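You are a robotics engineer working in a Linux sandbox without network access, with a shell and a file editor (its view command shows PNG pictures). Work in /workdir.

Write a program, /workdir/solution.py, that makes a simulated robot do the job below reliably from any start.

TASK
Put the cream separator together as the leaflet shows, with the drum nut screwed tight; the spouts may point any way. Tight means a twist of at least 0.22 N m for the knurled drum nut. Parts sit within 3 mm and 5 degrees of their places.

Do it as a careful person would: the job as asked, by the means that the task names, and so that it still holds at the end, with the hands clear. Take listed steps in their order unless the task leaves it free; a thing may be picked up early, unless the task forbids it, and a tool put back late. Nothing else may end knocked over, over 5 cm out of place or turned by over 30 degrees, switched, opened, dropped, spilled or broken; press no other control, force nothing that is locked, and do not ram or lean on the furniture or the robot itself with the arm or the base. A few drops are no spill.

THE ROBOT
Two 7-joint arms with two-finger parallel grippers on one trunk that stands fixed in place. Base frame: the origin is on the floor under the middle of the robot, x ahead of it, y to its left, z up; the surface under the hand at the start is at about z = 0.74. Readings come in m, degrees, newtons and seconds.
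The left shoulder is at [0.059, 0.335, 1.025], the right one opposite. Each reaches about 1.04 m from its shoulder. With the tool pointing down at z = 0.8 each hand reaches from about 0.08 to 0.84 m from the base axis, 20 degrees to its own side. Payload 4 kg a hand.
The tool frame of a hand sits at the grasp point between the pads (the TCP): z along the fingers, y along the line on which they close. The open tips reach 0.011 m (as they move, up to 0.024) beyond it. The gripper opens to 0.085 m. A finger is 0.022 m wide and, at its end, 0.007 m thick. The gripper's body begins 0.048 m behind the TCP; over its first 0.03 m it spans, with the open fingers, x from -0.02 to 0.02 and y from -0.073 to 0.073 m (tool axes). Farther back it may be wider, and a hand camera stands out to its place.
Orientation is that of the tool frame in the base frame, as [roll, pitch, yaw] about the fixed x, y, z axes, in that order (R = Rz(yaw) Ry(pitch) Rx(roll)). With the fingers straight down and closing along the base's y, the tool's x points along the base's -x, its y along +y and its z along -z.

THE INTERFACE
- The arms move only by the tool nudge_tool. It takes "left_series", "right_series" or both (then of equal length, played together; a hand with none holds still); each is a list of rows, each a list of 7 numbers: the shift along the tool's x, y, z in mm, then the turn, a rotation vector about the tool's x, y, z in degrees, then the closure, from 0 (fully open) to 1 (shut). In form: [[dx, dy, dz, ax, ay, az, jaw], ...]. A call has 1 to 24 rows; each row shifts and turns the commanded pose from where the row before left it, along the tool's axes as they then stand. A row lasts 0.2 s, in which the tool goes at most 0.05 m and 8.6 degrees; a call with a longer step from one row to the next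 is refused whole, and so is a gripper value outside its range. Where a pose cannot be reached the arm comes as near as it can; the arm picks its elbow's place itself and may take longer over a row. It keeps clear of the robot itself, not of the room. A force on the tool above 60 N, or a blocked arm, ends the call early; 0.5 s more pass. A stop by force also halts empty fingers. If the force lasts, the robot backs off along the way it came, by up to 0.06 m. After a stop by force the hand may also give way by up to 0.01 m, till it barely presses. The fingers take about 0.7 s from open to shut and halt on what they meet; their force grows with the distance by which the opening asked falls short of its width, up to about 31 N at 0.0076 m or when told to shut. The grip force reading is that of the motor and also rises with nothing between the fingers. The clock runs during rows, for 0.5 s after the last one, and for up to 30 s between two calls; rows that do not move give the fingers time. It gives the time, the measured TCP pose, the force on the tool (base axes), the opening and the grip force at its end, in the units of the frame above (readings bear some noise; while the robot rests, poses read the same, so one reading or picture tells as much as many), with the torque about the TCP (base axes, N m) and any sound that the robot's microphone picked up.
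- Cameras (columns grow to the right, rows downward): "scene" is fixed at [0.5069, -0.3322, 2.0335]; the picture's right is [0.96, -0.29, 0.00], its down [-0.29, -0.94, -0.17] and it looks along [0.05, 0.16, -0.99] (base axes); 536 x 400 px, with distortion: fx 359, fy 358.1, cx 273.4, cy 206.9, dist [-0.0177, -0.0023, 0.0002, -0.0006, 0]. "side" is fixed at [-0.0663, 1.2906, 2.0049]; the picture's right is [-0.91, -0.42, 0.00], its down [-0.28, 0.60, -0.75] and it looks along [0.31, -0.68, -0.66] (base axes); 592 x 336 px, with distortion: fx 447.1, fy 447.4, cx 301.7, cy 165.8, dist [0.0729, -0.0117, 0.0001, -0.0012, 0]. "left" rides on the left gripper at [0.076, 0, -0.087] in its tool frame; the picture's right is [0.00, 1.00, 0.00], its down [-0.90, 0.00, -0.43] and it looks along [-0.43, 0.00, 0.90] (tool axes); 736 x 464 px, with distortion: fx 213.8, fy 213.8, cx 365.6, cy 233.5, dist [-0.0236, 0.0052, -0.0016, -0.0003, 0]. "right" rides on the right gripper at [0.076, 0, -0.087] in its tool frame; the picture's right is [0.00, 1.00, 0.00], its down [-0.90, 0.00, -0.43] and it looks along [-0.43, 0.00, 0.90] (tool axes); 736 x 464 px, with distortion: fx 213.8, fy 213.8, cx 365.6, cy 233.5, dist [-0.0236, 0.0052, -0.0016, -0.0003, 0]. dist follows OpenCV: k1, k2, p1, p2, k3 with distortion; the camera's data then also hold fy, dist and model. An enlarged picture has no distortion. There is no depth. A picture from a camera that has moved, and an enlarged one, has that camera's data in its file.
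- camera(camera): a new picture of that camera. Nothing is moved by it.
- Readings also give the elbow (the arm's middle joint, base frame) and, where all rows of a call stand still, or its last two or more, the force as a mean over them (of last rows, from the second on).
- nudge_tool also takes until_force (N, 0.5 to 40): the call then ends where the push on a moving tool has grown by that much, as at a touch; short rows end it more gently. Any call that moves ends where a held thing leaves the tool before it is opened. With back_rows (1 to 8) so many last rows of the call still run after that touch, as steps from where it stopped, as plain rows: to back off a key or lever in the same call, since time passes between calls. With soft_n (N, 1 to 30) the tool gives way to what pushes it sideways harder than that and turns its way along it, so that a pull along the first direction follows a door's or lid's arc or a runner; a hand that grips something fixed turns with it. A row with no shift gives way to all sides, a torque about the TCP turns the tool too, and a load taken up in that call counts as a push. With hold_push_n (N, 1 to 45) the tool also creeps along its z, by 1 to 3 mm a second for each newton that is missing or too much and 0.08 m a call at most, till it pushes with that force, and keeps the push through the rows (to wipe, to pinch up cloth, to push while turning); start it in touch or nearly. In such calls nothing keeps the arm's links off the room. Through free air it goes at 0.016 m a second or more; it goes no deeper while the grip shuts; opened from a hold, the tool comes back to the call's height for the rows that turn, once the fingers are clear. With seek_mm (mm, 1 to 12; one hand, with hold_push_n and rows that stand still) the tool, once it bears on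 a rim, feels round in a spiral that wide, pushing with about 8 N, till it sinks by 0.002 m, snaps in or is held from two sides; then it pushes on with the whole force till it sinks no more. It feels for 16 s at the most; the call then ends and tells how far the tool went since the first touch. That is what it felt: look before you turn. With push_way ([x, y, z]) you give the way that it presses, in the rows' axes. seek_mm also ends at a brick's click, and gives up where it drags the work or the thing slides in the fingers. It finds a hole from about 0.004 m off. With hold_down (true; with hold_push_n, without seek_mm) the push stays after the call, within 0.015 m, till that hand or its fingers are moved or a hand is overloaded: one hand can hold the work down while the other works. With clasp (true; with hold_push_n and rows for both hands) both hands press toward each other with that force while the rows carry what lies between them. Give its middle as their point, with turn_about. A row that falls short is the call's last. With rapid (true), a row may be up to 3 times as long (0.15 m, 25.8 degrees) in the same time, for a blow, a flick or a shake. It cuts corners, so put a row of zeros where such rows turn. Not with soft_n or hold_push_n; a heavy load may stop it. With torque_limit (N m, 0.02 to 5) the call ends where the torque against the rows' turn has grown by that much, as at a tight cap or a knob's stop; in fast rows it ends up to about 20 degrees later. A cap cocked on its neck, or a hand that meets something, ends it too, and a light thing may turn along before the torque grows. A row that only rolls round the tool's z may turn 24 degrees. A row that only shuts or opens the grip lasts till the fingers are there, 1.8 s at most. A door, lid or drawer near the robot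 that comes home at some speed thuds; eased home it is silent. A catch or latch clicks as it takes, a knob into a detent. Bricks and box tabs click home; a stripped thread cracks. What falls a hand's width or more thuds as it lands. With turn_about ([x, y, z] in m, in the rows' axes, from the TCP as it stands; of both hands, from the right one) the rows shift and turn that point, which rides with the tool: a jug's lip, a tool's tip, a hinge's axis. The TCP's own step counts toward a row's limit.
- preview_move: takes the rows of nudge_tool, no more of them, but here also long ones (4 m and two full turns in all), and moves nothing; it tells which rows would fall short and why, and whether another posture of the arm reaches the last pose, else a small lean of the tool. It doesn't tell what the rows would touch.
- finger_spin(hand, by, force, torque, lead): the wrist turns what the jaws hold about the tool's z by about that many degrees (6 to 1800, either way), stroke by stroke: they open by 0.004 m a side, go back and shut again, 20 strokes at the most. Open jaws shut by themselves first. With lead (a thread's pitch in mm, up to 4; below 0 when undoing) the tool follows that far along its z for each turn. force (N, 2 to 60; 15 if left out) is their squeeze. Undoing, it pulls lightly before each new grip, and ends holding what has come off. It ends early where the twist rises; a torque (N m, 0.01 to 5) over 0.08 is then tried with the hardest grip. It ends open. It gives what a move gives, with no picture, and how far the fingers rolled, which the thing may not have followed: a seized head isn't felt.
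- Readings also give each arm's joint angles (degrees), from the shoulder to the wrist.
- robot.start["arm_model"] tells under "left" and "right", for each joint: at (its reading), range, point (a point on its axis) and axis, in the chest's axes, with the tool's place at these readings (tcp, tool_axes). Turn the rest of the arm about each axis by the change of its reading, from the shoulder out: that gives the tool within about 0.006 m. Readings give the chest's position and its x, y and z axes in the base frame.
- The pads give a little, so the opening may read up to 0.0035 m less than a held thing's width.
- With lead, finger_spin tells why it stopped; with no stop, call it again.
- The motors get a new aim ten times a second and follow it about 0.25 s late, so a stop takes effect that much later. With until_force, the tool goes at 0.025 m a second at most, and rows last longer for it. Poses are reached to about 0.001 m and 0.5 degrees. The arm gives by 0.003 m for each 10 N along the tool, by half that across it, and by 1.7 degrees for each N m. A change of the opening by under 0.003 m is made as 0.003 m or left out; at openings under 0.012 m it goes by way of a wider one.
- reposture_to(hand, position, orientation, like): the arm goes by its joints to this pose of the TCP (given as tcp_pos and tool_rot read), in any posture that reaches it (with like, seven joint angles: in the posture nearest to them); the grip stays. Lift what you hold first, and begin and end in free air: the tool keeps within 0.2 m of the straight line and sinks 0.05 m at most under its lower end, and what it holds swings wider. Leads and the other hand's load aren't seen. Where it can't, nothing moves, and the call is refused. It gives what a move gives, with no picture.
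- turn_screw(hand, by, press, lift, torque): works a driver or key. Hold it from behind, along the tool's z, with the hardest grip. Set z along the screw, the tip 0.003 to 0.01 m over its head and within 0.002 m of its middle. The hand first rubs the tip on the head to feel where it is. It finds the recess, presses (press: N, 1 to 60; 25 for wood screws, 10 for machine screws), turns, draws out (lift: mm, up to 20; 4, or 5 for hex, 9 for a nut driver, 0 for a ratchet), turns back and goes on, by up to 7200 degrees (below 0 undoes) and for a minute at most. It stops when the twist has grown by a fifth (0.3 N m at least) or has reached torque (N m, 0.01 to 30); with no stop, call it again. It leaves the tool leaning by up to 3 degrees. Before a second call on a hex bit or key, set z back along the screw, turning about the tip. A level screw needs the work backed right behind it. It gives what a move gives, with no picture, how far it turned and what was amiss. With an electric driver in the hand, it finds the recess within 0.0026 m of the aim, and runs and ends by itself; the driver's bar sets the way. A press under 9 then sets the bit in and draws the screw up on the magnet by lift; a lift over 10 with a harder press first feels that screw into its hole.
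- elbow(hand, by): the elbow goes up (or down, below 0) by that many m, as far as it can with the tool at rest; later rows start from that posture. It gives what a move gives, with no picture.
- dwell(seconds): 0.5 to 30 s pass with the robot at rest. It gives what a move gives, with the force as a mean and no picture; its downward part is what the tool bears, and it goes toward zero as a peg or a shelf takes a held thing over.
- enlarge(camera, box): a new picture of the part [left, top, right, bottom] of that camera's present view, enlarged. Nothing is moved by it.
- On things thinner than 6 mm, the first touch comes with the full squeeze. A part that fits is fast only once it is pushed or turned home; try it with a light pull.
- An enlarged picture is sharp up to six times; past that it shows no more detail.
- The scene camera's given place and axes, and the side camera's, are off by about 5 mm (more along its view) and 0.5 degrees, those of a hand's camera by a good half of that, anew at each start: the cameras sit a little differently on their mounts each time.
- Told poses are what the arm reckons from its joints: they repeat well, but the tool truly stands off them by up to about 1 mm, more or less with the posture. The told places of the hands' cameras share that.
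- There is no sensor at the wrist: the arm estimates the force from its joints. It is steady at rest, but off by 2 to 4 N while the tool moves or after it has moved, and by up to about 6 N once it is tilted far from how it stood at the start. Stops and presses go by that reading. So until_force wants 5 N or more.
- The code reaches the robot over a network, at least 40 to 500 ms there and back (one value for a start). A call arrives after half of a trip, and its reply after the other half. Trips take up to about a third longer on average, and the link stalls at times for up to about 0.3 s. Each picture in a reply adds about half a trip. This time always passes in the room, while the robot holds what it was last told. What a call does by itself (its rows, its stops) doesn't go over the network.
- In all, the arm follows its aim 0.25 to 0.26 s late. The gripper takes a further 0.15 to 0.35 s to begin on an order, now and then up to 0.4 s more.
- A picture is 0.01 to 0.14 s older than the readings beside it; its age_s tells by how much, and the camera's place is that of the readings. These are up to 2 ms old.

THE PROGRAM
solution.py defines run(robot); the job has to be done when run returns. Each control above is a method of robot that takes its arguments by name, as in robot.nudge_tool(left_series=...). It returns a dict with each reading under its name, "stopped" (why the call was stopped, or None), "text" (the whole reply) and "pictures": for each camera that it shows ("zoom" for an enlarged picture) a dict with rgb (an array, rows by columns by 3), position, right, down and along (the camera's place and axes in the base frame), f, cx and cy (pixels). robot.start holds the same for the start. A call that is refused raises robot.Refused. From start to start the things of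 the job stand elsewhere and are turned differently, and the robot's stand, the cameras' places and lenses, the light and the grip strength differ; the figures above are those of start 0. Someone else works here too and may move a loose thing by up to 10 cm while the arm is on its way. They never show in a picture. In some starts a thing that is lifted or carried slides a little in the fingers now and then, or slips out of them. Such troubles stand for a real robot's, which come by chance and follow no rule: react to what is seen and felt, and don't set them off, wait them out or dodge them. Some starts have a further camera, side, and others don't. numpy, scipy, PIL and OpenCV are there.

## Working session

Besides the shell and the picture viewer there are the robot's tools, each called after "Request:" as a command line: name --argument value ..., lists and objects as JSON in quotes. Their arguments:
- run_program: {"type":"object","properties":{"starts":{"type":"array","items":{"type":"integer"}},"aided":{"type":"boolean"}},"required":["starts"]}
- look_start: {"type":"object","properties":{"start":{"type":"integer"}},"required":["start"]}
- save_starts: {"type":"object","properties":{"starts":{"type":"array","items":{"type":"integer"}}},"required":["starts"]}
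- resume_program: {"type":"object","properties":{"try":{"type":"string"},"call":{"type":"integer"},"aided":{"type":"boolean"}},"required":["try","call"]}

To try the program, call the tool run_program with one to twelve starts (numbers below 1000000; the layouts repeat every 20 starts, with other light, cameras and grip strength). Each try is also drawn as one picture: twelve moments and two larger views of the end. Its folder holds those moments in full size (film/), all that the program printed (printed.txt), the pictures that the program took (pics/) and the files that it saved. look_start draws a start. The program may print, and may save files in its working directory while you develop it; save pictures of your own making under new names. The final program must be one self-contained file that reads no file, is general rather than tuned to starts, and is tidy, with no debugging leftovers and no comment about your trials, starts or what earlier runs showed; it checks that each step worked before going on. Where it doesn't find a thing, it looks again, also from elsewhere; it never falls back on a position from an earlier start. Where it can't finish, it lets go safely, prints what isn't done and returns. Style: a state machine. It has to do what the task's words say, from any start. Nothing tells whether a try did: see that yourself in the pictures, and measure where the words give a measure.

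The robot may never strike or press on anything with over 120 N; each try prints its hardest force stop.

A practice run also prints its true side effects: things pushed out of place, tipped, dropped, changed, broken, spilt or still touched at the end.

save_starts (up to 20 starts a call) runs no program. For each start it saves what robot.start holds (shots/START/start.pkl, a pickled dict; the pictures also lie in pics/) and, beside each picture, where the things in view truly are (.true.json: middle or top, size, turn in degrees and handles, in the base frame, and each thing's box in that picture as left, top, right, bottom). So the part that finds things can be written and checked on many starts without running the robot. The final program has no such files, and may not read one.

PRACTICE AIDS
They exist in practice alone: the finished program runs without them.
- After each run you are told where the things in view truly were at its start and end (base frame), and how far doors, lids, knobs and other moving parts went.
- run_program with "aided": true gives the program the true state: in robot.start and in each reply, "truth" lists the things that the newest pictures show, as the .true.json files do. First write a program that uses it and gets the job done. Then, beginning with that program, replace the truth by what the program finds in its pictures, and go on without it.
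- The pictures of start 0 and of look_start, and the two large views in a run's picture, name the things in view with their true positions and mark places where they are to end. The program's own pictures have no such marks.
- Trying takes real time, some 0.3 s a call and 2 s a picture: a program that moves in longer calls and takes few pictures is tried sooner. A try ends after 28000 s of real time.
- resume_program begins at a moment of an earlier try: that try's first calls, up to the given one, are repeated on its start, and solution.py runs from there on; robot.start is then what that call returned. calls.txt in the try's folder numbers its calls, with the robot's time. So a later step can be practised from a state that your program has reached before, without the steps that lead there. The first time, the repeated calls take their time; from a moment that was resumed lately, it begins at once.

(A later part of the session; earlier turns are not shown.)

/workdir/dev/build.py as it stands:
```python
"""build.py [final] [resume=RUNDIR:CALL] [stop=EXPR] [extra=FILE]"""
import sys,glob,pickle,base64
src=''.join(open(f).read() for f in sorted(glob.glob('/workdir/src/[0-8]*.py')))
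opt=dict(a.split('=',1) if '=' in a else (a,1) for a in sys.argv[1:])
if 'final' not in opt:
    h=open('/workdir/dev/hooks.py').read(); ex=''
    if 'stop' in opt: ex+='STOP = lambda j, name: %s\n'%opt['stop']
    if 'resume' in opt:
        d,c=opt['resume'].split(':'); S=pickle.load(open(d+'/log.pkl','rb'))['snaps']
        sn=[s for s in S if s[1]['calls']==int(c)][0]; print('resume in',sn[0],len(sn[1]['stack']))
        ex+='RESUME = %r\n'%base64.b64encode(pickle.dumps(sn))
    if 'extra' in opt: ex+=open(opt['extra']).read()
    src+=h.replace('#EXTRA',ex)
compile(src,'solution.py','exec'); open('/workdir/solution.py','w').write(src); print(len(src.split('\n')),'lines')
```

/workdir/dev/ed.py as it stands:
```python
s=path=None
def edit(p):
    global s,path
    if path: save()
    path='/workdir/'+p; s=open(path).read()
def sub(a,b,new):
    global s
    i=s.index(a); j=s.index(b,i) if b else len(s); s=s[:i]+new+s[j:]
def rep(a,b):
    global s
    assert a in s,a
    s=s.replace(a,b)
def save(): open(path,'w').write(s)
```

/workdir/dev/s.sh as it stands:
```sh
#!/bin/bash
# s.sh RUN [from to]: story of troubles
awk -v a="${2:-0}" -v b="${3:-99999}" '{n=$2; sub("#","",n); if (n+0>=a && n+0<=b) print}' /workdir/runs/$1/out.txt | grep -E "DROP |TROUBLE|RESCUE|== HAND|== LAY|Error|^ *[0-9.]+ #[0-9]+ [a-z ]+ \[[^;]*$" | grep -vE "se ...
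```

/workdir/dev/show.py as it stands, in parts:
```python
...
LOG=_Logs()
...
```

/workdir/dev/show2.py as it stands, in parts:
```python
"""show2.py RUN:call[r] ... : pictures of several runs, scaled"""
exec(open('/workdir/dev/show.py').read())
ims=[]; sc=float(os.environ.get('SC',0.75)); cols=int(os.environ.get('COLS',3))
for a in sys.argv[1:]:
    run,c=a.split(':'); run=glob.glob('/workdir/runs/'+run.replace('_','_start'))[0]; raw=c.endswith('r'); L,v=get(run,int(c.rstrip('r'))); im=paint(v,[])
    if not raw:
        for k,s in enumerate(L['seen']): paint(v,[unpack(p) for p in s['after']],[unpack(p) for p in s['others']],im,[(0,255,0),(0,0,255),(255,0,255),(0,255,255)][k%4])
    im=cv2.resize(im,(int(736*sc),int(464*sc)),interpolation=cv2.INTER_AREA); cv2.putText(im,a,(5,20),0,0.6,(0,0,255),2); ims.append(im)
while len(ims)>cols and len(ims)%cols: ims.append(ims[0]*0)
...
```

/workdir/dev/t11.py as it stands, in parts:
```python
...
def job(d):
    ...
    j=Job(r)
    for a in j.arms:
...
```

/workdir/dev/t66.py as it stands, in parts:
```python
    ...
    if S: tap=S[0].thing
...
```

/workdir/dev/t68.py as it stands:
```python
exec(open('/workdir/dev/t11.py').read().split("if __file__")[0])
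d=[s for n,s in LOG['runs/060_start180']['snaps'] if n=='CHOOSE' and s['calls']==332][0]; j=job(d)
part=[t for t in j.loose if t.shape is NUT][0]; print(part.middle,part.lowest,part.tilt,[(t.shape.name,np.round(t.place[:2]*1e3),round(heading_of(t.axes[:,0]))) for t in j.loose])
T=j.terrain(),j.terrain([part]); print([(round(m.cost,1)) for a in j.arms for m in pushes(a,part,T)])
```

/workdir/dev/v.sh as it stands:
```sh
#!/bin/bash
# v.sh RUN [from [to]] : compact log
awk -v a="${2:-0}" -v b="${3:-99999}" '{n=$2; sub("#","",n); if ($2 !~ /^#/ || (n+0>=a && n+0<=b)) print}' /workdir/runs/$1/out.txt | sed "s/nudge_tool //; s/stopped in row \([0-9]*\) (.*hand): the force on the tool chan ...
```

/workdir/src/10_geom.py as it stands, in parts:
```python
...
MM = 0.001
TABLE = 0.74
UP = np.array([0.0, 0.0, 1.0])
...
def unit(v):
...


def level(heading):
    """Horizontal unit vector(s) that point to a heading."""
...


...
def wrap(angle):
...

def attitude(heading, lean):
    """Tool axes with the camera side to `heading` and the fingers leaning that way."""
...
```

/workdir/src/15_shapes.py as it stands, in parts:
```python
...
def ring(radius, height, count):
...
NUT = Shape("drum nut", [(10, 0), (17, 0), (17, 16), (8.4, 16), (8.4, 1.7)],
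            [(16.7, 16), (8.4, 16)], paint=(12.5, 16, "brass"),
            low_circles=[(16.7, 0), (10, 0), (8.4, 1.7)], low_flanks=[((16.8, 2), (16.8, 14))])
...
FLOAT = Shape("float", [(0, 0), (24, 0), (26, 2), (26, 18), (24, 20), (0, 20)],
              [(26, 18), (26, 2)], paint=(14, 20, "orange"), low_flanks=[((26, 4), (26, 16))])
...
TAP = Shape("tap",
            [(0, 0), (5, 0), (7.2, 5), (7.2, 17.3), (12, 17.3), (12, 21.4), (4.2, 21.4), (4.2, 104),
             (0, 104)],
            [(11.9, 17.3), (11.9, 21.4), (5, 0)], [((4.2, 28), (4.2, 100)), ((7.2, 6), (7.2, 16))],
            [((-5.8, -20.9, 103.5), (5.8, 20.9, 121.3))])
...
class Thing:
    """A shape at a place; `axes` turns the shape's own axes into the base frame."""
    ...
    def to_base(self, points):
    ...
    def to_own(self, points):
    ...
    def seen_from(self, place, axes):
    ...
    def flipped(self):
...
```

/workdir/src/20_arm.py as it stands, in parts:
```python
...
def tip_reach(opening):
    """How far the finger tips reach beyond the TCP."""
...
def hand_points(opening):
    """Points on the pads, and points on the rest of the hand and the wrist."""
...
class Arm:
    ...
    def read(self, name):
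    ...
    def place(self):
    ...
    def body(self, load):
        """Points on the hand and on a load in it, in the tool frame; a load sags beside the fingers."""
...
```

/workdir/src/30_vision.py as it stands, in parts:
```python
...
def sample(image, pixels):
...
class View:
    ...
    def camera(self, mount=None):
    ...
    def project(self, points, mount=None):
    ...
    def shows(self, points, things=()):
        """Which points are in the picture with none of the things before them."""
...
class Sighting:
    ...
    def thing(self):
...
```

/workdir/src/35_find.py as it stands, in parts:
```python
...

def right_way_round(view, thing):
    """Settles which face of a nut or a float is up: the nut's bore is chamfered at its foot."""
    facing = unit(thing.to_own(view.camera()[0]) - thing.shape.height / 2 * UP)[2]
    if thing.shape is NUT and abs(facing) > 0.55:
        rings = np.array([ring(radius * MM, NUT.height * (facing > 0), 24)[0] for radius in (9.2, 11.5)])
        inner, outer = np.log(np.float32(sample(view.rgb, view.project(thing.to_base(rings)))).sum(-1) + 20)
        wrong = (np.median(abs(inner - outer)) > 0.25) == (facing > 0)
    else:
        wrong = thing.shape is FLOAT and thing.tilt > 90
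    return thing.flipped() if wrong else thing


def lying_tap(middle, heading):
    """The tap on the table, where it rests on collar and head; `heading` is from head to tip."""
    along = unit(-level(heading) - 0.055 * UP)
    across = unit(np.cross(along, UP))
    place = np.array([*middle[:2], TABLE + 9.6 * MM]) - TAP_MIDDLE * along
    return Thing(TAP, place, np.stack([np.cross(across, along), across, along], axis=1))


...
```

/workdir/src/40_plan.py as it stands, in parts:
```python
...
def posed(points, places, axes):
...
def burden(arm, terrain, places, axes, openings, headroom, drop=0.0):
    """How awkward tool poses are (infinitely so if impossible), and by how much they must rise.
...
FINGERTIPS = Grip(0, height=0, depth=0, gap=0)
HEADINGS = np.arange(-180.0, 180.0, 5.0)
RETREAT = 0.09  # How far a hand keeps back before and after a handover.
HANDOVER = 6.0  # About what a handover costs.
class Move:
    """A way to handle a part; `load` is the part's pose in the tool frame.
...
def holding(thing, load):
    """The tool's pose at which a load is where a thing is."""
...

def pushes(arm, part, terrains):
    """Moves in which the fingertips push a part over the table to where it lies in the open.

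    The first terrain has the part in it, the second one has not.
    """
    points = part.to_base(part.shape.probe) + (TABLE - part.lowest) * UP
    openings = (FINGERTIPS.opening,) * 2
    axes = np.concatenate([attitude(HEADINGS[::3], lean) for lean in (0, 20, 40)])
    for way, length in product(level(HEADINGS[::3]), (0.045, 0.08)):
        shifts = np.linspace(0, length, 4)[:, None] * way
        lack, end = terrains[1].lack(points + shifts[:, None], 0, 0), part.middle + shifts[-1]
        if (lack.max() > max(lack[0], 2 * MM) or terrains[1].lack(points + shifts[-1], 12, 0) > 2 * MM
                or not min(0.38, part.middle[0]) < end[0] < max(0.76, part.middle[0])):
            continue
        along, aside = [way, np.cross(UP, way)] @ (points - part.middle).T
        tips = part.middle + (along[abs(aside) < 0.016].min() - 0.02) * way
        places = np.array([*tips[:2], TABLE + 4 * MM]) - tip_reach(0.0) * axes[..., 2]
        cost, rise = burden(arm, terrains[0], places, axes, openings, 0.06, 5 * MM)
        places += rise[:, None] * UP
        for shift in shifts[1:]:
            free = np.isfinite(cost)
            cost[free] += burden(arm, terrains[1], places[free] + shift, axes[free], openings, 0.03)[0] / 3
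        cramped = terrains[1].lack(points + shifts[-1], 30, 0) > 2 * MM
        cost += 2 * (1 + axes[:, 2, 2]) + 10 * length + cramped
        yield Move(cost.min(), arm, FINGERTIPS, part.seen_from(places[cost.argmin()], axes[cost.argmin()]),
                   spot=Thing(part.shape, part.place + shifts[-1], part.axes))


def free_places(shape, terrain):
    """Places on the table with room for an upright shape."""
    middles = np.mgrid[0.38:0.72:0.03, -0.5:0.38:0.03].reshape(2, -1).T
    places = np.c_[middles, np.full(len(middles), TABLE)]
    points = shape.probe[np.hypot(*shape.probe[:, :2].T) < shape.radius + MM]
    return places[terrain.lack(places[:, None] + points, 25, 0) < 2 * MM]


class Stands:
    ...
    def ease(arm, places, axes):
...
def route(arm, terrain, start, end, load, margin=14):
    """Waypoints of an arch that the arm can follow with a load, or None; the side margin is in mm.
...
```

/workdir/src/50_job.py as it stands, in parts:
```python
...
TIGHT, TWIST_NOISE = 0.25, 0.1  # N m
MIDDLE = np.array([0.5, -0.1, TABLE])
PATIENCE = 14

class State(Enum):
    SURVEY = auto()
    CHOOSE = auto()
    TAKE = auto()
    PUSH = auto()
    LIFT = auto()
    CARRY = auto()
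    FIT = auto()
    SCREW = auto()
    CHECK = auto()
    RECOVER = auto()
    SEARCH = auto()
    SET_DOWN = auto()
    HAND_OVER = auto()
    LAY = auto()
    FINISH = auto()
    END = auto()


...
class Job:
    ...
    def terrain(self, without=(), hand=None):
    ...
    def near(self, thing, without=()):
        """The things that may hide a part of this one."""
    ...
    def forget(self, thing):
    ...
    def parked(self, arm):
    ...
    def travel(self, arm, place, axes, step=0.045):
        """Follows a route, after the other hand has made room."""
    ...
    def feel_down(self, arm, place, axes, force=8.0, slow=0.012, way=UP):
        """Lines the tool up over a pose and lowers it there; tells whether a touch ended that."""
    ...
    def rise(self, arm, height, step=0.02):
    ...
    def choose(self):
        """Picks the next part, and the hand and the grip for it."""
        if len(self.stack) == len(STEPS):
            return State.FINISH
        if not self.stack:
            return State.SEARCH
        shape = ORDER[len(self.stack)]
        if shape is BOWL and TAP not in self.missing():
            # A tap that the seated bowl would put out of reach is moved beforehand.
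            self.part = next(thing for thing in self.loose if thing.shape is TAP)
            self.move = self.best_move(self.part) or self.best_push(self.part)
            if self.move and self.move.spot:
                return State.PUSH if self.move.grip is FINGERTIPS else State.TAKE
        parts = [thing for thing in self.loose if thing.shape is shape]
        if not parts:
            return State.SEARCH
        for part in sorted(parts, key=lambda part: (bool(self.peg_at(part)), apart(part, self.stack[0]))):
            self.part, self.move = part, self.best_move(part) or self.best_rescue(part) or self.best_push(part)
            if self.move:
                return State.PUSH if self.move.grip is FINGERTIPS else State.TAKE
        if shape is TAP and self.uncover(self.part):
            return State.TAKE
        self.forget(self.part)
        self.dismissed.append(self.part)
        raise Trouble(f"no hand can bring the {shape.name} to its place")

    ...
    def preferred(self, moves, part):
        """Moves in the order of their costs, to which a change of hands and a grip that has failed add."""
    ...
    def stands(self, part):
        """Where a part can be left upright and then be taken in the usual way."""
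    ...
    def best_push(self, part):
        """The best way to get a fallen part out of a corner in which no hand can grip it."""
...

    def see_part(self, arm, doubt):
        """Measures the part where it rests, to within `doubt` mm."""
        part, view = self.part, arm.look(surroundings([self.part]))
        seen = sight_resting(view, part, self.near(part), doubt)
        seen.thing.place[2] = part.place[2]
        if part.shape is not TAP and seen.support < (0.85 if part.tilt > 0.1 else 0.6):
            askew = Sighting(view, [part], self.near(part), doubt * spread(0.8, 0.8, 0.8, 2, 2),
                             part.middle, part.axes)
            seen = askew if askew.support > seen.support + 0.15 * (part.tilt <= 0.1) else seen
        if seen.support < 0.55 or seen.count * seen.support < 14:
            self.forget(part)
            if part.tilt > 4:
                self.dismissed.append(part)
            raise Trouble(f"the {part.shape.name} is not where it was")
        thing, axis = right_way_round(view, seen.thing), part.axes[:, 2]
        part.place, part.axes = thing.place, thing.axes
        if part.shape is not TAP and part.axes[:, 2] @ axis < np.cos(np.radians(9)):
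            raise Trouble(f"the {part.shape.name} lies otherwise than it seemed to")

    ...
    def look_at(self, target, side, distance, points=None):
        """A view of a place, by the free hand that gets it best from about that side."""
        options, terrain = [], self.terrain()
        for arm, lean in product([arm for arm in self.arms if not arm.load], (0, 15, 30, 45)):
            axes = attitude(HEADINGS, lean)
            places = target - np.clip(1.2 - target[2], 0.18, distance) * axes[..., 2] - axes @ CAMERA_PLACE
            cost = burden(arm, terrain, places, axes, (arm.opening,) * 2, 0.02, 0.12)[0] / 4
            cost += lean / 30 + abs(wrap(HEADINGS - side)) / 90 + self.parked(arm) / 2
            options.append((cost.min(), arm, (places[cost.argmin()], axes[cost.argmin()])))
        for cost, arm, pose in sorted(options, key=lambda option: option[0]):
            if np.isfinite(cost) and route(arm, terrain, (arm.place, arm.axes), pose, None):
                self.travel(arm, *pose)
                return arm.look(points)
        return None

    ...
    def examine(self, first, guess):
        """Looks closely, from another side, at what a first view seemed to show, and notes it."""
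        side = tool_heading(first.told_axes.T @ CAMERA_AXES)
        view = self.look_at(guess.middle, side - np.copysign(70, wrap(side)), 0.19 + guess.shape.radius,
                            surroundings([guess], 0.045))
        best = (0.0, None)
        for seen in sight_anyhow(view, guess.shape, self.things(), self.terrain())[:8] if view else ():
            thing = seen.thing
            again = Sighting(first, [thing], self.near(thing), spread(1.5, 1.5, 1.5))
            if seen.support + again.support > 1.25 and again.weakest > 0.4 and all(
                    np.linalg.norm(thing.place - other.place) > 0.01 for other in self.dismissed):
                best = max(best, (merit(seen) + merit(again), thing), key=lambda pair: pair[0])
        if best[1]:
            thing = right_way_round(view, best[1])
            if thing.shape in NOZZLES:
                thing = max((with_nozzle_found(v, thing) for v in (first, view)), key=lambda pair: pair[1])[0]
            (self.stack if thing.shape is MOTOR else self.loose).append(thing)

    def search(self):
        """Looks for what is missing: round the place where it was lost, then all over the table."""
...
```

```bash
cd /workdir && sed -i 's/for lean in (0, 20, 40)\])/for lean in (0, 20, 40, -10, -20)])/' src/40_plan.py && cat >> dev/t68.py <<'E'
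t=time.time(); m=j.best_push(part); print(time.time()-t); print(m and (m.arm.side,m.cost,m.spot.middle,holding(part,m.load)))
E
sed -i 's/print(\[(round(m.cost,1)) for a in j.arms for m in pushes(a,part,T)\])/print([float(round(m.cost,1)) for a in j.arms for m in pushes(a,part,T)])/' dev/t68.py; python3 dev/t68.py | tail -6; bash dev/v.sh 060_start180 418 421 | cut -c1-150
```

```text
[ 0.6558 -0.1881  0.7569] 0.7399323813447984 89.99999999999999 [('skim spout', array([ 420., -512.]), -108), ('float chamber', array([ 614., -483.]), 0), ('bowl', array([ 880., -487.]), 0), ('float', array([731., -51.]), 0), ('tap', array([804., 131.]), 126), ('cream spout', array([ 633., -342.]), 9), ('drum nut', array([ 663., -191.]), -113)]
[inf, inf, inf, inf, inf, inf, inf, inf, inf, inf, inf, inf, inf, inf, inf, inf, inf, inf, inf, inf, inf, inf, inf, inf, inf, inf, inf, inf, inf, inf, inf, inf, inf, inf, inf, inf, inf, inf, inf, inf, inf, inf]
0.2591276168823242
None
 950.0 #418 . r n=24 p=[212. 126.2 984.7] f=[-2.6 -1.5 0.5] w=0.0 j=[48 44 -51 69 28 92 -83] 
 952.0 #419 . r n=6 p=[223.1 259.6 979.6] f=[-0.6 -0.4 0.4] w=0.0 j=[60 54 -46 44 35 94 -80] 
 953.0 #420 . elbow r n=0 {'by': 0.2} p=[223.1 259.6 979.9] f=[-0.6 -0.4 0.4] w=0.0 j=[60 54 -46 44 35 94 -80] 
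 953.8 #421 . r n=1 p=[223.1 259.6 979.8] f=[-0.6 -0.4 0.4] w=0.0 j=[60 54 -46 44 35 94 -80] 
 953.8 #421 == RECOVER 13 
 953.8 #421 TROUBLE 5 the right arm did not get where it was sent: it fell short
 953.8 #421 == SEARCH 13 
```

```bash
cd /workdir && cat > dev/t69.py <<'E'
exec(open('/workdir/dev/t11.py').read().split("if __file__")[0])
d=[s for n,s in LOG['runs/060_start180']['snaps'] if n=='CHOOSE' and s['calls']==332][0]; j=job(d)
part=[t for t in j.loose if t.shape is NUT][0]; T=j.terrain(),j.terrain([part]); arm=j.arms[1]
points = part.to_base(part.shape.probe); print('r min',np.linalg.norm(points[:,:2]-j.stack[0].place[:2],axis=1).min())
axes = np.concatenate([attitude(HEADINGS[::3], lean) for lean in (0, 20, 40,-10,-20)])
for h in HEADINGS[::3]:
    way=level(h); along, aside = [way, np.cross(UP, way)] @ (points - part.middle).T
    lack=T[1].lack(points+np.linspace(0,.08,4)[:,None,None]*way,0,0)
    tips = part.middle + (along[abs(aside) < 0.016].min() - 0.02) * way
    places = np.array([*tips[:2], TABLE + 4 * MM]) - tip_reach(0.0) * axes[..., 2]
    pads=T[0].lack(posed(hand_points(0.0)[0],places,axes),2,1); body=T[0].lack(posed(hand_points(0.0)[1],places,axes),4,3); e=arm.ease(places,axes)
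    ok=e>0; k=np.where(ok,np.maximum(pads,body),9).argmin()
    print(h,np.round(lack*1e3),'r %.0f pads %.0f body %.0f'%(1e3*np.linalg.norm((tips-j.stack[0].place)[:2]),pads[k]*1e3,body[k]*1e3))
E
python3 dev/t69.py
```

```text
r min 0.08571028456260807
-180.0 [ 13. 105. 112. 112.] r 125 pads -3 body -8
-165.0 [ 13.  57. 105.  98.] r 122 pads -1 body -11
-150.0 [13. 39. 35. 11.] r 116 pads -1 body -13
-135.0 [13. 13. -0. -0.] r 108 pads -1 body -2
-120.0 [13. -0. -0. -0.] r 98 pads 12 body 7
-105.0 [13. -0. -0. 24.] r 88 pads 43 body 13
-90.0 [13. -0. -0. 24.] r 78 pads 102 body 62
-75.0 [13. -0. -0. -0.] r 69 pads 109 body 102
-60.0 [13. -0. -0. -0.] r 64 pads 109 body 106
-45.0 [13. -0. -0. -0.] r 64 pads 109 body 102
-30.0 [13. -0. -0. -0.] r 68 pads 109 body 98
-15.0 [13. -0. -0. -0.] r 71 pads 105 body 16
0.0 [13. -0. -0. -0.] r 75 pads 102 body 8
15.0 [13. -0. -0. -0.] r 82 pads 53 body -4
30.0 [13. -0. -0. -0.] r 92 pads 24 body -9
45.0 [13. -0. -0. -0.] r 102 pads -1 body -5
60.0 [13. -0. -0. -0.] r 110 pads -1 body -9
75.0 [13. 30. 37. 23.] r 118 pads -1 body -26
90.0 [ 13.  58. 112. 109.] r 126 pads -3 body -9
105.0 [ 13.  72. 112. 112.] r 130 pads -3 body -19
120.0 [ 13. 112. 108. 162.] r 132 pads -3 body -10
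135.0 [ 13. 112. 140. 169.] r 131 pads -3 body -9
150.0 [ 13. 112. 143. 176.] r 127 pads -3 body -5
165.0 [ 13. 112. 127. 146.] r 125 pads -3 body -5
```

```bash
cd /workdir && cat > /tmp/e4.py <<'E'
exec(open('/workdir/dev/ed.py').read())
edit('src/40_plan.py')
sub('def pushes(','def free_places','''def drags(arm, part, terrain):
    """Moves in which the fingertips bear on a part and draw it over the table into the open."""
    points = part.to_base(part.shape.probe) + (TABLE - part.lowest) * UP
    axes = np.concatenate([attitude(HEADINGS[::2], lean) for lean in (0, 20, 40, -10, -20)])
    ways = np.linspace(0, 0.05, 4)[:, None] * level(HEADINGS[::3])[:, None]
    lack = terrain.lack(points + ways[:, :, None], 0, 0)
    cramped = sum(terrain.lack(points + ways[:, -1:], beside, 0) > 2 * MM for beside in (8, 14, 30, 45))
    cramped = cramped + 4 * (lack.max(axis=1) > np.maximum(lack[:, 0], 2 * MM))
    cramped = cramped + 3 * np.linalg.norm(part.middle + ways[:, -1] - MIDDLE, axis=1)
    for best, share in product(np.argsort(cramped)[:3], (0.5, 0.2, 1.08) if part.shape is TAP else (0.5,)):
        tips = part.to_base(share * part.shape.height * UP)
        tips[2] = points[np.linalg.norm((points - tips)[:, :2], axis=1) < 0.016, 2].max(initial=TABLE)
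        places = tips - tip_reach(0.0) * axes[..., 2]
        cost = np.max([burden(arm, terrain, places + shift, axes, (0.0, 0.0), 0.06)[0] for shift in ways[best]],
                      axis=0) + 2 * (1 + axes[:, 2, 2]) + cramped[best]
        yield Move(cost.min(), arm, FINGERTIPS, part.seen_from(places[cost.argmin()], axes[cost.argmin()]),
                   spot=Thing(part.shape, part.place + ways[best, -1], part.axes))


''')
rep('''RETREAT = 0.09''','''MIDDLE = np.array([0.5, -0.1, TABLE])
RETREAT = 0.09''')
edit('src/50_job.py')
rep('''MIDDLE = np.array([0.5, -0.1, TABLE])
''','')
rep('best_push','best_drag'); rep('State.PUSH','State.DRAG'); rep('    PUSH = auto','    DRAG = auto')
sub('    def best_drag(self','    def see_part','''    def best_drag(self, part):
        """The best way to get a small fallen part out of a corner in which no hand can grip it."""
        if part.lowest > TABLE + 4 * MM or part.shape.radius > 0.03:
            return None
        moves = [move for arm in self.arms for move in drags(arm, part, self.terrain([part]))]
        for move in self.preferred(moves, part)[:8]:
            if route(move.arm, self.terrain(), (move.arm.place, move.arm.axes), holding(part, move.load), None):
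                return move
        return None

    def drag(self):
        """Draws the part into the open under the fingertips; there it has to be found anew."""
        arm, part = self.move.arm, self.part
        arm.opening = FINGERTIPS.opening
        place, axes = holding(part, self.move.load)
        self.travel(arm, place + 0.03 * UP, axes)
        self.tried.append((arm, axes))
        self.forget(part)
        if self.feel_down(arm, place - 0.007 * UP, axes, 6.0, 0.014) and arm.place[2] < place[2] + 0.007:
            arm.move((arm.place + self.move.spot.place - part.place, axes), step=0.005, until_force=15.0)
        self.setbacks += 1
        self.rise(arm, 0.035)
        return State.SEARCH

''')
rep('''            cost += lean / 30 + abs(wrap(HEADINGS - side)) / 90 + self.parked(arm) / 2
''','''            cost += lean / 30 + abs(wrap(HEADINGS - side)) / 90 + self.parked(arm) / 2
            cost += 6 * np.maximum(-arm.outward * places[:, 1] - 0.12, 0)
''')
save()
E
python3 /tmp/e4.py; sed -i 's/best_push/best_drag/; s/pushes(a,part,T)/drags(a,part,T[1])/' dev/t68.py; python3 dev/t68.py | tail -6 | cut -c1-200; python3 dev/t66.py | tail -3;  python3 dev/build.py resume=runs/059_start180:313 'stop=len(j.stack)>=14 or j.setbacks>6'
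```

```text
[ 0.6558 -0.1881  0.7569] 0.7399323813447984 89.99999999999999 [('skim spout', array([ 420., -512.]), -108), ('float chamber', array([ 614., -483.]), 0), ('bowl', array([ 880., -487.]), 0), ('float', 
[inf, inf, inf, 2.2, 2.3, 2.2]
0.21216177940368652
('right', np.float64(2.588778408438625), array([ 0.6808, -0.2314,  0.7569]), (array([ 0.6594, -0.1902,  0.797 ]), array([[ 0.8529, -0.5   , -0.1504],
       [-0.4924, -0.866 ,  0.0868],
       [-0.1736,  0.    , -0.9848]])))
State.DRAG tap 0.9306161403656006
180 State.DRAG nut:r3.1 L-20 -29>999 lay(566,-247) [ 0.6095 -0.2224  0.7509] 1.085404872894287
181 State.TAKE nut:r7.0 L14 37>999 [ 0.4901 -0.0786  0.8576] 3.6405036449432373
resume in SEARCH 13
2493 lines
```

Request:
resume_program --try "059_start180" --call 313

```text
start 180: the program ran to its end; ended at 995 s after 164 calls; force stops 0; side effects: none; picture: runs/061_start180/film.png
truly, at the start (base frame, m): separator motor base middle [0.581, -0.126, 0.796], turned -93.0 degrees; drum base middle [0.384, 0.034, 0.787], turned -67.0 degrees; brass distributor middle [0.514, 0.075, 0.768], turned 81.0 degrees; cone disc middle [0.375, 0.357, 0.771], turned -76.0 degrees; cone disc middle [0.396, 0.271, 0.771], turned -76.0 degrees; cone disc middle [0.417, 0.186, 0.771], turned -76.0 degrees; cone disc middle [0.461, 0.378, 0.771], turned -76.0 degrees; cone disc middle [0.481, 0.292, 0.771], turned -76.0 degrees; cone disc middle [0.502, 0.207, 0.771], turned -76.0 degrees; cone disc middle [0.546, 0.399, 0.771], turned -76.0 degrees; cone disc middle [0.567, 0.313, 0.771], turned -76.0 degrees; blue parting cone middle [0.588, 0.228, 0.776], turned -76.0 degrees; drum hood middle [0.37, -0.082, 0.774], turned -92.0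 degrees; white skim spout middle [0.407, -0.544, 0.756], turned -18.0 degrees; yellow cream spout middle [0.643, -0.301, 0.756], turned 93.0 degrees; float chamber middle [0.613, -0.483, 0.774], turned -90.0 degrees
truly, at the end (base frame, m): separator motor base middle [0.581, -0.126, 0.796], turned -93.0 degrees; drum base middle [0.581, -0.126, 0.875], turned -97.0 degrees; drum hood middle [0.58, -0.125, 0.875], turned -98.0 degrees; white skim spout middle [0.407, -0.544, 0.756], turned -18.0 degrees; yellow cream spout middle [0.654, -0.339, 0.756], turned 98.0 degrees; float chamber middle [0.613, -0.483, 0.774], turned -90.0 degrees; orange float middle [0.731, -0.05, 0.751], turned -74.0 degrees; milk hopper middle [0.877, -0.487, 0.79], turned 103.0 degrees; black tap key middle [0.769, 0.182, 0.75], turned -145.0 degrees; knurled drum nut middle [0.581, -0.126, 0.917], turned 144.0 degrees; tap key stand middle [0.64, 0.05, 0.753], turned -90.0 degrees
stack 14
```

```bash
cd /workdir && bash dev/s.sh 061_start180 | head; grep -A5 "== DRAG" runs/061_start180/out.txt | sed 's/  */ /g' | cut -c1-170 | head -8; python3 dev/build.py resume=runs/059_start187:665
```

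```text
#319 cream spout [633 -342 740]
#328 drum nut [614 -230 757] t90
#337 drum nut [612 -231 753] t88
#345 drum nut [614 -230 757] t90
#345 == TAKE 13 drum nut at [613 -229 756] tilt 90 right cost 11 lean 45 take 127 w34 h8 RESCUE
#357 == HAND_OVER 13 right cost 0 spot [380 91 904] 
#372 == LAY 13 left cost 0 spot [500. -260. 740.] 
 616.4 #319 == DRAG 13 
 623.1 #320 . nudge_tool r n=6 p=[ 611.7 -226.1 847.5] f=[-2. -1.3 -0.8] tq=[ 0.01 -0.27 -0.01] w=0.0 j=[ 8 48 4 70 -12 68 -50] 
 626.8 #321 . nudge_tool r n=12 {'until_force': 6.0} p=[ 611.4 -225.3 797.9] f=[-2.3 -0.9 1.7] tq=[ 0.08 -0.34 0.08] w=0.0 j=[ 8 52 3 74 -12 61 -49] stopped in row 11 (ri
 629.4 #322 . nudge_tool r n=10 {'until_force': 15.0} p=[ 567.5 -249.4 798.1] f=[-1.6 0.5 1.1] tq=[-0.09 -0.27 0.05] w=0.0 j=[ 6 47 3 84 -12 55 -46] 
 630.4 #323 . nudge_tool r n=2 p=[ 567.6 -250. 833.8] f=[-1.1 -0.7 -0.8] tq=[ 0.06 -0.22 0.03] w=0.0 j=[ 6 44 3 83 -12 60 -47] 
 630.4 #323 == SEARCH 13 
--
 644.1 #328 == DRAG 13 
resume in SEARCH 19
2492 lines
```

Request:
resume_program --try "059_start187" --call 665

```text
start 187: the program ran to its end; ended at 1649 s after 52 calls; force stops 0; side effects: cs nut was dropped, not set down; picture: runs/062_start187/film.png
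truly, at the start (base frame, m): separator motor base middle [0.503, -0.212, 0.796], turned 175.0 degrees; drum base middle [0.419, -0.02, 0.787], turned -99.0 degrees; brass distributor middle [0.321, -0.163, 0.768], turned -146.0 degrees; cone disc middle [0.465, 0.303, 0.771], turned -101.0 degrees; cone disc middle [0.448, 0.216, 0.771], turned -101.0 degrees; cone disc middle [0.431, 0.13, 0.771], turned -101.0 degrees; cone disc middle [0.551, 0.286, 0.771], turned -101.0 degrees; cone disc middle [0.534, 0.2, 0.771], turned -101.0 degrees; cone disc middle [0.518, 0.113, 0.771], turned -101.0 degrees; cone disc middle [0.637, 0.27, 0.771], turned -101.0 degrees; cone disc middle [0.621, 0.183, 0.771], turned -101.0 degrees; blue parting cone middle [0.604, 0.097, 0.776], turned -101.0 degrees; drum hood middle [0.322, -0.29, 0.774], turned -78.0 degrees; white skim spout middle [0.354, -0.505, 0.756], turned 37.0 degrees; yellow cream spout middle [0.575, -0.418, 0.756], turned 94.0 degrees; float chamber middle [0.556, -0.602, 0.774], turned -88.0 degrees
truly, at the end (base frame, m): separator motor base middle [0.503, -0.212, 0.796], turned 175.0 degrees; drum base middle [0.503, -0.212, 0.875], turned -99.0 degrees; brass distributor middle [0.503, -0.212, 0.869], turned -148.0 degrees; cone disc middle [0.503, -0.212, 0.879], turned -83.0 degrees; cone disc middle [0.504, -0.212, 0.867], turned -103.0 degrees; cone disc middle [0.504, -0.212, 0.856], turned -102.0 degrees; cone disc middle [0.504, -0.212, 0.875], turned -106.0 degrees; cone disc middle [0.504, -0.212, 0.864], turned -99.0 degrees; cone disc middle [0.504, -0.212, 0.852], turned -107.0 degrees; cone disc middle [0.504, -0.212, 0.871], turned -124.0 degrees; cone disc middle [0.504, -0.211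, 0.86], turned -35.0 degrees; blue parting cone middle [0.503, -0.212, 0.888], turned -114.0 degrees; drum hood middle [0.504, -0.212, 0.875], turned -80.0 degrees; white skim spout middle [0.53, -0.197, 0.862], turned 120.0 degrees; yellow cream spout middle [0.526, -0.209, 0.888], turned 96.0 degrees; float chamber middle [0.503, -0.212, 0.932], turned -89.0 degrees
stack 20 ['#693 the right  row 6 (right hand): the held thing left the tool; the comma']
```

```bash
cd /workdir && ls runs | tail -3 && head -c 0 solution.py && wc -l solution.py && bash dev/s.sh 062_start187 | head; for r in 061_start180 062_start187; do grep -A4 "== DRAG" runs/$r/out.txt | sed 's/  */ /g; s/ tq=\[[^]]*\]//; s/ j=\[[^]]*\]//' | cut -c1-150 | head -12; done
```

```text
060_start180
061_start180
062_start187
2491 solution.py
#670 tap [611 -208 753] t93
#678 tap [648 -197 753] t93
#685 tap [655 -196 753] t93
#693 TROUBLE 4 the right arm did not get where it was sent: stopped in row 6 (right hand): the held thing left
#699 tap [666 -205 753] t93
 616.4 #319 == DRAG 13 
 623.1 #320 . nudge_tool r n=6 p=[ 611.7 -226.1 847.5] f=[-2. -1.3 -0.8] w=0.0 
 626.8 #321 . nudge_tool r n=12 {'until_force': 6.0} p=[ 611.4 -225.3 797.9] f=[-2.3 -0.9 1.7] w=0.0 stopped in row 11 (right hand): the force on the 
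 629.4 #322 . nudge_tool r n=10 {'until_force': 15.0} p=[ 567.5 -249.4 798.1] f=[-1.6 0.5 1.1] w=0.0 
 630.4 #323 . nudge_tool r n=2 p=[ 567.6 -250. 833.8] f=[-1.1 -0.7 -0.8] w=0.0 
--
 644.1 #328 == DRAG 13 
 649.9 #329 . nudge_tool r n=8 p=[ 612.1 -227.1 848.8] f=[-0.4 0.7 2.4] w=0.0 
 653.9 #330 . nudge_tool r n=12 {'until_force': 6.0} p=[ 610.9 -226.9 797.8] f=[-0.9 -0.8 1.3] w=0.0 stopped in row 12 (right hand): the force on the 
 656.5 #331 . nudge_tool r n=10 {'until_force': 15.0} p=[ 566.6 -251.4 797.8] f=[ 2. -0.3 1.3] w=0.0 
 657.5 #332 . nudge_tool r n=2 p=[ 566.9 -251.2 832.7] f=[-1. -2.4 -0.6] w=0.0 
--
1482.3 #670 == DRAG 19 
1494.6 #671 . nudge_tool r n=24 p=[ 590.7 -503.4 1056.2] f=[ 0.3 -0.6 0.8] w=0.0 
1497.1 #672 . nudge_tool r n=8 p=[ 578.2 -320. 1093.1] f=[-0.7 -0.1 1.7] w=0.0 
1511.7 #673 . nudge_tool r n=24 {'until_force': 6.0} p=[ 579.6 -320.4 779.4] f=[-0.6 0.3 2.8] w=0.0 stopped in row 24 (right hand): the force on the t
1514.7 #674 . nudge_tool r n=11 {'until_force': 15.0} p=[ 628.2 -306.6 779.8] f=[-1.7 0.3 4.5] w=0.0 
--
1525.2 #678 == DRAG 19 
1533.0 #679 . nudge_tool r n=24 p=[ 634.7 -311.3 847.4] f=[-0.1 -0.2 1.3] w=0.0 
1534.9 #680 . nudge_tool r n=2 p=[ 619.7 -308. 805.9] f=[-0.3 0. -0.2] w=0.0 
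1537.8 #681 . nudge_tool r n=11 {'until_force': 6.0} p=[ 618.4 -309. 779.6] f=[-1.6 0.5 0.6] w=0.0 stopped in row 8 (right hand): the force on the too
1540.6 #682 . nudge_tool r n=10 {'until_force': 15.0} p=[ 668.5 -308.3 778.5] f=[ 0.1 0.4 -0.4] w=0.0 
```

```bash
cd /workdir && cat > /tmp/e5.py <<'E'
exec(open('/workdir/dev/ed.py').read())
edit('src/50_job.py')
rep('''            arm.move((arm.place + self.move.spot.place - part.place, axes), step=0.005, until_force=15.0)
''','''            pressed = arm.place - 2 * MM * UP
            arm.move((pressed, axes), (pressed + self.move.spot.place - part.place, axes), step=0.005,
                     until_force=22.0)
''')
save()
E
python3 /tmp/e5.py; python3 dev/build.py resume=runs/059_start180:313 'stop=len(j.stack)>=14 or j.setbacks>6 or name=="CARRY"'
```

```text
resume in SEARCH 13
2495 lines
```

Request:
resume_program --try "059_start180" --call 313

```text
start 180: the program ran to its end; ended at 718 s after 53 calls; force stops 0; side effects: cs nut is still touched; picture: runs/063_start180/film.png
truly, at the start (base frame, m): separator motor base middle [0.581, -0.126, 0.796], turned -93.0 degrees; drum base middle [0.384, 0.034, 0.787], turned -67.0 degrees; brass distributor middle [0.514, 0.075, 0.768], turned 81.0 degrees; cone disc middle [0.375, 0.357, 0.771], turned -76.0 degrees; cone disc middle [0.396, 0.271, 0.771], turned -76.0 degrees; cone disc middle [0.417, 0.186, 0.771], turned -76.0 degrees; cone disc middle [0.461, 0.378, 0.771], turned -76.0 degrees; cone disc middle [0.481, 0.292, 0.771], turned -76.0 degrees; cone disc middle [0.502, 0.207, 0.771], turned -76.0 degrees; cone disc middle [0.546, 0.399, 0.771], turned -76.0 degrees; cone disc middle [0.567, 0.313, 0.771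], turned -76.0 degrees; blue parting cone middle [0.588, 0.228, 0.776], turned -76.0 degrees; drum hood middle [0.37, -0.082, 0.774], turned -92.0 degrees; white skim spout middle [0.407, -0.544, 0.756], turned -18.0 degrees; yellow cream spout middle [0.643, -0.301, 0.756], turned 93.0 degrees; float chamber middle [0.613, -0.483, 0.774], turned -90.0 degrees
truly, at the end (base frame, m): separator motor base middle [0.581, -0.126, 0.796], turned -93.0 degrees; drum base middle [0.581, -0.126, 0.875], turned -90.0 degrees; drum hood middle [0.58, -0.125, 0.875], turned -90.0 degrees; white skim spout middle [0.407, -0.544, 0.756], turned -18.0 degrees; yellow cream spout middle [0.654, -0.339, 0.756], turned 98.0 degrees; float chamber middle [0.613, -0.483, 0.774], turned -90.0 degrees; orange float middle [0.731, -0.05, 0.751], turned -74.0 degrees; milk hopper middle [0.877, -0.487, 0.79], turned 103.0 degrees; black tap key middle [0.769, 0.182, 0.75], turned -145.0 degrees; knurled drum nut middle [0.501, 0.071, 0.759], turned 120.0 degrees; tap key stand middle [0.64, 0.05, 0.753], turned -90.0 degrees; drying board middle [0.481, 0.292, 0.761], turned -76.0 degrees; leaflet middle [0.909, 0.162, 0.873], turned -94.0 degrees
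stack 13
```

```bash
cd /workdir && bash dev/s.sh 063_start180 | head; grep -c "== DRAG" runs/063_start180/out.txt; python3 dev/build.py resume=runs/059_start181:332 'stop=len(j.stack)>=14 or j.setbacks>8 or name=="FIT"'
```

```text
#319 cream spout [633 -343 739]
#328 drum nut [606 -236 757] t90
#328 == TAKE 13 drum nut at [605 -235 756] tilt 90 right cost 8 lean -30 take -53 w34 h8 RESCUE
#338 == HAND_OVER 13 right cost 0 spot [481 186 875] 
#352 == LAY 13 left cost 0 spot [500. 70. 740.] 
1
resume in SEARCH 13
2495 lines
```

Request:
resume_program --try "059_start181" --call 332

```text
start 181: the program ran to its end; ended at 1145 s after 128 calls; force stops 0; side effects: none; picture: runs/064_start181/film.png
truly, at the start (base frame, m): separator motor base middle [0.53, -0.05, 0.796], turned -90.0 degrees; drum base middle [0.419, 0.115, 0.787], turned 30.0 degrees; brass distributor middle [0.396, -0.217, 0.768], turned 97.0 degrees; cone disc middle [0.412, 0.431, 0.771], turned -84.0 degrees; cone disc middle [0.421, 0.343, 0.771], turned -84.0 degrees; cone disc middle [0.43, 0.255, 0.771], turned -84.0 degrees; cone disc middle [0.5, 0.439, 0.771], turned -84.0 degrees; cone disc middle [0.509, 0.352, 0.771], turned -84.0 degrees; cone disc middle [0.518, 0.264, 0.771], turned -84.0 degrees; cone disc middle [0.588, 0.448, 0.771], turned -84.0 degrees; cone disc middle [0.596, 0.361, 0.771], turned -84.0 degrees; blue parting cone middle [0.605, 0.273, 0.776], turned -84.0 degrees; drum hood middle [0.36, -0.008, 0.774], turned 179.0 degrees; white skim spout middle [0.337, -0.379, 0.756], turned 174.0 degrees; yellow cream spout middle [0.642, -0.275, 0.756], turned 74.0 degrees; float chamber middle [0.524, -0.484, 0.774], turned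 -55.0 degrees
truly, at the end (base frame, m): separator motor base middle [0.53, -0.05, 0.796], turned -90.0 degrees; drum base middle [0.53, -0.05, 0.875], turned -2.0 degrees; brass distributor middle [0.53, -0.049, 0.869], turned 108.0 degrees; cone disc middle [0.53, -0.049, 0.875], turned -82.0 degrees; cone disc middle [0.53, -0.049, 0.864], turned -83.0 degrees; cone disc middle [0.53, -0.049, 0.856], turned -84.0 degrees; cone disc middle [0.53, -0.05, 0.871], turned 166.0 degrees; cone disc middle [0.53, -0.049, 0.86], turned -95.0 degrees; cone disc middle [0.53, -0.05, 0.852], turned -83.0 degrees; cone disc middle [0.53, -0.049, 0.879], turned -90.0 degrees; cone disc middle [0.53, -0.049, 0.867], turned -85.0 degrees; blue parting cone middle [0.531, -0.049, 0.888], turned -84.0 degrees; drum hood middle [0.531, -0.049, 0.875], turned 179.0 degrees; white skim spout middle [0.337, -0.379, 0.756], turned 174.0 degrees; yellow cream spout middle [0.642, -0.275, 0.756], turned 74.0 degrees; float chamber middle [0.524, -0.484, 0.774], turned -55.0 degrees
stack 13 ['#351 the drum nut lies otherwise than it seemed to', '#355 the drum nut lies otherwise than it seemed to', '#363 the drum nut is not where it was', '#436 the drum nut is not to be found', '#454 the drum nut lies otherwise than it seemed to', '#460 the drum nut is not where it was']
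```

```bash
cd /workdir && bash dev/v.sh 064_start181 345 364 | grep -vE "^\S+ #[0-9]+ \. " | cut -c1-150 | head -30; SC=0.55 COLS=3 python3 dev/show2.py 064_181:351 064_181:355 064_181:363 2>&1 | tail -2
```

```text
 773.2 #346 . l n=10 p=[453.7 -48.4 972.7] f=[-0.7 -1.7 -1.1] w=48.9 j=[58 36 25 72 -15 75 -33] 
 781.2 #348 . l n=10 p=[461.9 -151.7 975.3] f=[1.2 0.2 -1.7] w=48.9 j=[64 51 39 46 -29 90 -106] 
 781.2 #349 missing [] cpu 26.8
 781.2 #349 drum nut [495 -75 858] t119
 781.2 #349 == CHOOSE 13 
 781.2 #349 == TAKE 13 drum nut at [494.68 -75.44 858.46] tilt 119 left cost 7.61 lean -1 take 38 w34 h8 RESCUE
 788.7 #350 . l n=7 p=[489. -81.1 921.] f=[0.5 -1.2 -0.8] w=51.9 j=[58 47 33 64 -25 76 -66] 
 788.7 #351 see drum nut 1 sup 0.71 n 55 [0.77 0.17 0.29 0. 0. -1.12]
 788.7 #351 see drum nut 1 sup 0.72 n 55 [-1.09 0.62 -2.76 0.26 -0.13 0.]
 788.7 #351 == RECOVER 13 
 788.7 #351 TROUBLE 2 the drum nut lies otherwise than it seemed to
 790.6 #352 . l n=1 p=[489.1 -80.9 920.9] f=[0.5 -1.3 -0.3] w=51.9 j=[58 47 33 64 -25 76 -66] 
 792.2 #353 . l n=4 p=[489.9 -81.2 951.3] f=[0.7 0.7 -3.] w=51.9 j=[58 46 33 60 -24 81 -67] 
 792.2 #353 == CHOOSE 13 
 792.2 #353 == TAKE 13 drum nut at [485.38 -83.24 853.01] tilt 61 left cost 7.61 lean -1 take 38 w34 h8 RESCUE
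 797.2 #354 . l n=3 p=[489.4 -79.9 925.2] f=[0.4 0.9 -1.3] w=51.9 j=[58 47 32 62 -24 78 -66] 
 797.2 #355 see drum nut 1 sup 0.63 n 19 [-0.73 -0.64 -0.01 0. 0. 2.16]
 797.2 #355 see drum nut 1 sup 0.69 n 24 [-2.29 0.08 -3.69 -1.26 13.52 0.]
 797.2 #355 == RECOVER 13 
 797.2 #355 TROUBLE 3 the drum nut lies otherwise than it seemed to
 799.1 #356 . l n=1 p=[489.4 -80.2 926.] f=[0.5 0.7 -1.3] w=51.9 j=[58 47 32 63 -24 78 -66] 
 800.8 #357 . l n=4 p=[489.5 -79.2 956.2] f=[-0.3 -0.1 -2.9] w=51.9 j=[57 45 32 59 -24 82 -67] 
 800.8 #357 == CHOOSE 13 
 800.8 #357 == TAKE 13 drum nut at [481.22 -86.11 854.96] tilt 75 left cost 6.71 lean 1 take 36 w34 h8 RESCUE
 804.7 #358 . l n=4 p=[485. -82.1 919.7] f=[0.8 1.4 -1.6] w=51.9 j=[61 43 33 72 -25 67 -63] 
 804.7 #359 see drum nut 1 sup 0.73 n 27 [0.3 -0.36 -0.02 0. 0. 2.13]
 804.7 #359 see drum nut 1 sup 0.78 n 29 [-0.1 -0.54 -0.19 -2.49 1.01 0.]
 808.2 #360 . l n=6 U8 p=[486.2 -81.7 891.2] f=[-0.6 -0.8 -0.6] w=51.9 j=[60 45 32 74 -27 64 -63] 
 808.2 #361 see drum nut 1 sup 0.79 n 23 [-0.02 0.07 -0. 0. 0. -1.81]
 808.2 #361 see drum nut 1 sup 0.83 n 24 [-0.3 0.37 -0.14 3.16 1.72 0.]
```

View /workdir/dev/o.png

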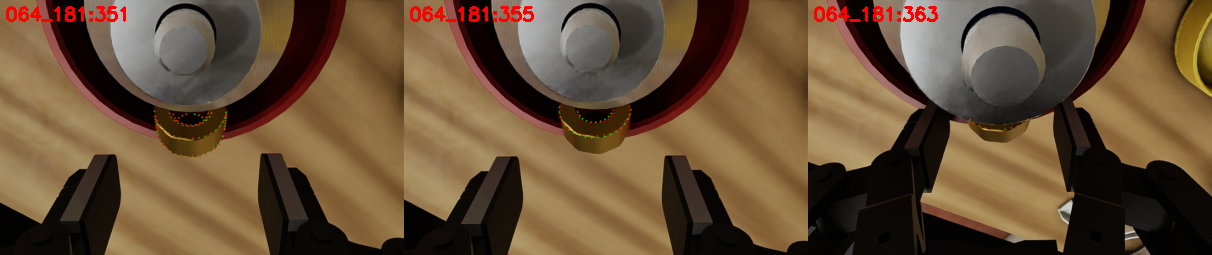

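```bash
cd /workdir && grep -n "right_way_round" src/*.py && cat > /tmp/e6.py <<'E'
exec(open('/workdir/dev/ed.py').read())
edit('src/35_find.py')
sub('def right_way_round','def lying_tap','''def right_way_round(view, thing, others):
    """Settles which face of a nut or a float is up: the nut's bore is chamfered at its foot."""
    facing = unit(thing.to_own(view.camera()[0]) - thing.shape.height / 2 * UP)[2]
    wrong = thing.shape is FLOAT and thing.tilt > 90
    if thing.shape is NUT and abs(facing) > 0.55:
        rings = thing.to_base(np.array([ring(r * MM, NUT.height * (facing > 0), 24)[0] for r in (9.2, 11.5)]))
        inner, outer = np.log(np.float32(sample(view.rgb, view.project(rings))).sum(-1) + 20)
        shown = view.shows(rings[1], others)
        wrong = shown.mean() > 0.7 and (np.median(abs(inner - outer)[shown]) > 0.25) == (facing > 0)
    return thing.flipped() if wrong else thing


''')
edit('src/50_job.py')
rep("right_way_round(view, seen.thing), part.axes[:, 2]","right_way_round(view, seen.thing, self.near(part)), part.axes[:, 2]")
rep("right_way_round(view, best[1])","right_way_round(view, best[1], self.near(best[1]))")
rep('''        seen.thing.place[2] = part.place[2]
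        if part.shape is not TAP and seen.support <''','''        if doubt < 3 and seen.shown < 25:
            # From so close it is hidden, and the measurement from higher up stands.
            return
        seen.thing.place[2] = part.place[2]
        if part.shape is not TAP and seen.support <''')
save()
E
python3 /tmp/e6.py; python3 - <<'E'
# how many edge points show in the close looks of ordinary takes
import re,glob,collections
m=collections.defaultdict(list)
for f in glob.glob('/workdir/runs/05[36]_*/out.txt'):
    st=''
    for l in open(f):
        if '== ' in l: st=l.split('== ')[1].split()[0]
        g=re.search(r'see (.*) 1 sup ([\d.]+) n (\d+)',l)
        if g and st=='TAKE' and float(g.group(2))>0.5: m[g.group(1)].append(int(g.group(3))/float(g.group(2)))
print({k:round(min(v)) for k,v in m.items()})
E
python3 dev/build.py resume=runs/059_start181:332 'stop=len(j.stack)>=14 or j.setbacks>8'
```

```text
src/35_find.py:214:def right_way_round(view, thing):
src/50_job.py:380:        thing, axis = right_way_round(view, seen.thing), part.axes[:, 2]
src/50_job.py:776:            thing = right_way_round(view, best[1])
{'drum base': 101, 'distributor': 96, 'cone disc': 65, 'parting cone': 101, 'drum hood': 37, 'drum nut': 38, 'skim spout': 208, 'cream spout': 145, 'float chamber': 173, 'float': 65, 'tap': 89, 'bowl': 105}
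resume in SEARCH 13
2498 lines
```

Request:
resume_program --try "059_start181" --call 332

```text
start 181: the program ran to its end; ended at 1084 s after 107 calls; force stops 0; side effects: none; picture: runs/065_start181/film.png
truly, at the start (base frame, m): separator motor base middle [0.53, -0.05, 0.796], turned -90.0 degrees; drum base middle [0.419, 0.115, 0.787], turned 30.0 degrees; brass distributor middle [0.396, -0.217, 0.768], turned 97.0 degrees; cone disc middle [0.412, 0.431, 0.771], turned -84.0 degrees; cone disc middle [0.421, 0.343, 0.771], turned -84.0 degrees; cone disc middle [0.43, 0.255, 0.771], turned -84.0 degrees; cone disc middle [0.5, 0.439, 0.771], turned -84.0 degrees; cone disc middle [0.509, 0.352, 0.771], turned -84.0 degrees; cone disc middle [0.518, 0.264, 0.771], turned -84.0 degrees; cone disc middle [0.588, 0.448, 0.771], turned -84.0 degrees; cone disc middle [0.596, 0.361, 0.771], turned -84.0 degrees; blue parting cone middle [0.605, 0.273, 0.776], turned -84.0 degrees; drum hood middle [0.36, -0.008, 0.774], turned 179.0 degrees; white skim spout middle [0.337, -0.379, 0.756], turned 174.0 degrees; yellow cream spout middle [0.642, -0.275, 0.756], turned 74.0 degrees; float chamber middle [0.524, -0.484, 0.774], turned -55.0 degrees
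truly, at the end (base frame, m): separator motor base middle [0.53, -0.05, 0.796], turned -90.0 degrees; drum base middle [0.53, -0.05, 0.875], turned -2.0 degrees; drum hood middle [0.531, -0.049, 0.875], turned 179.0 degrees; white skim spout middle [0.337, -0.379, 0.756], turned 174.0 degrees; yellow cream spout middle [0.642, -0.275, 0.756], turned 74.0 degrees; float chamber middle [0.524, -0.484, 0.774], turned -55.0 degrees; orange float middle [0.685, 0.042, 0.751], turned 64.0 degrees; milk hopper middle [0.771, -0.51, 0.79], turned -100.0 degrees; black tap key middle [0.755, -0.056, 0.75], turned 93.0 degrees; knurled drum nut middle [0.489, -0.08, 0.854], turned 112.0 degrees; drying board middle [0.509, 0.352, 0.761], turned -84.0 degrees; tap key stand middle [0.59, 0.1, 0.753], turned -90.0 degrees
stack 13 ['#349 no hand can bring the drum nut to its place', '#399 the grip on the drum nut reads 0.0000 m', '#403 the drum nut lies otherwise than it seemed to', '#409 the drum nut lies otherwise than it seemed to', '#411 no hand can bring the drum nut to its place', '#422 the drum nut lies otherwise than it seemed to', '#427 the drum nut is not where it was', '#439 the drum nut lies otherwise than it seemed to']
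```

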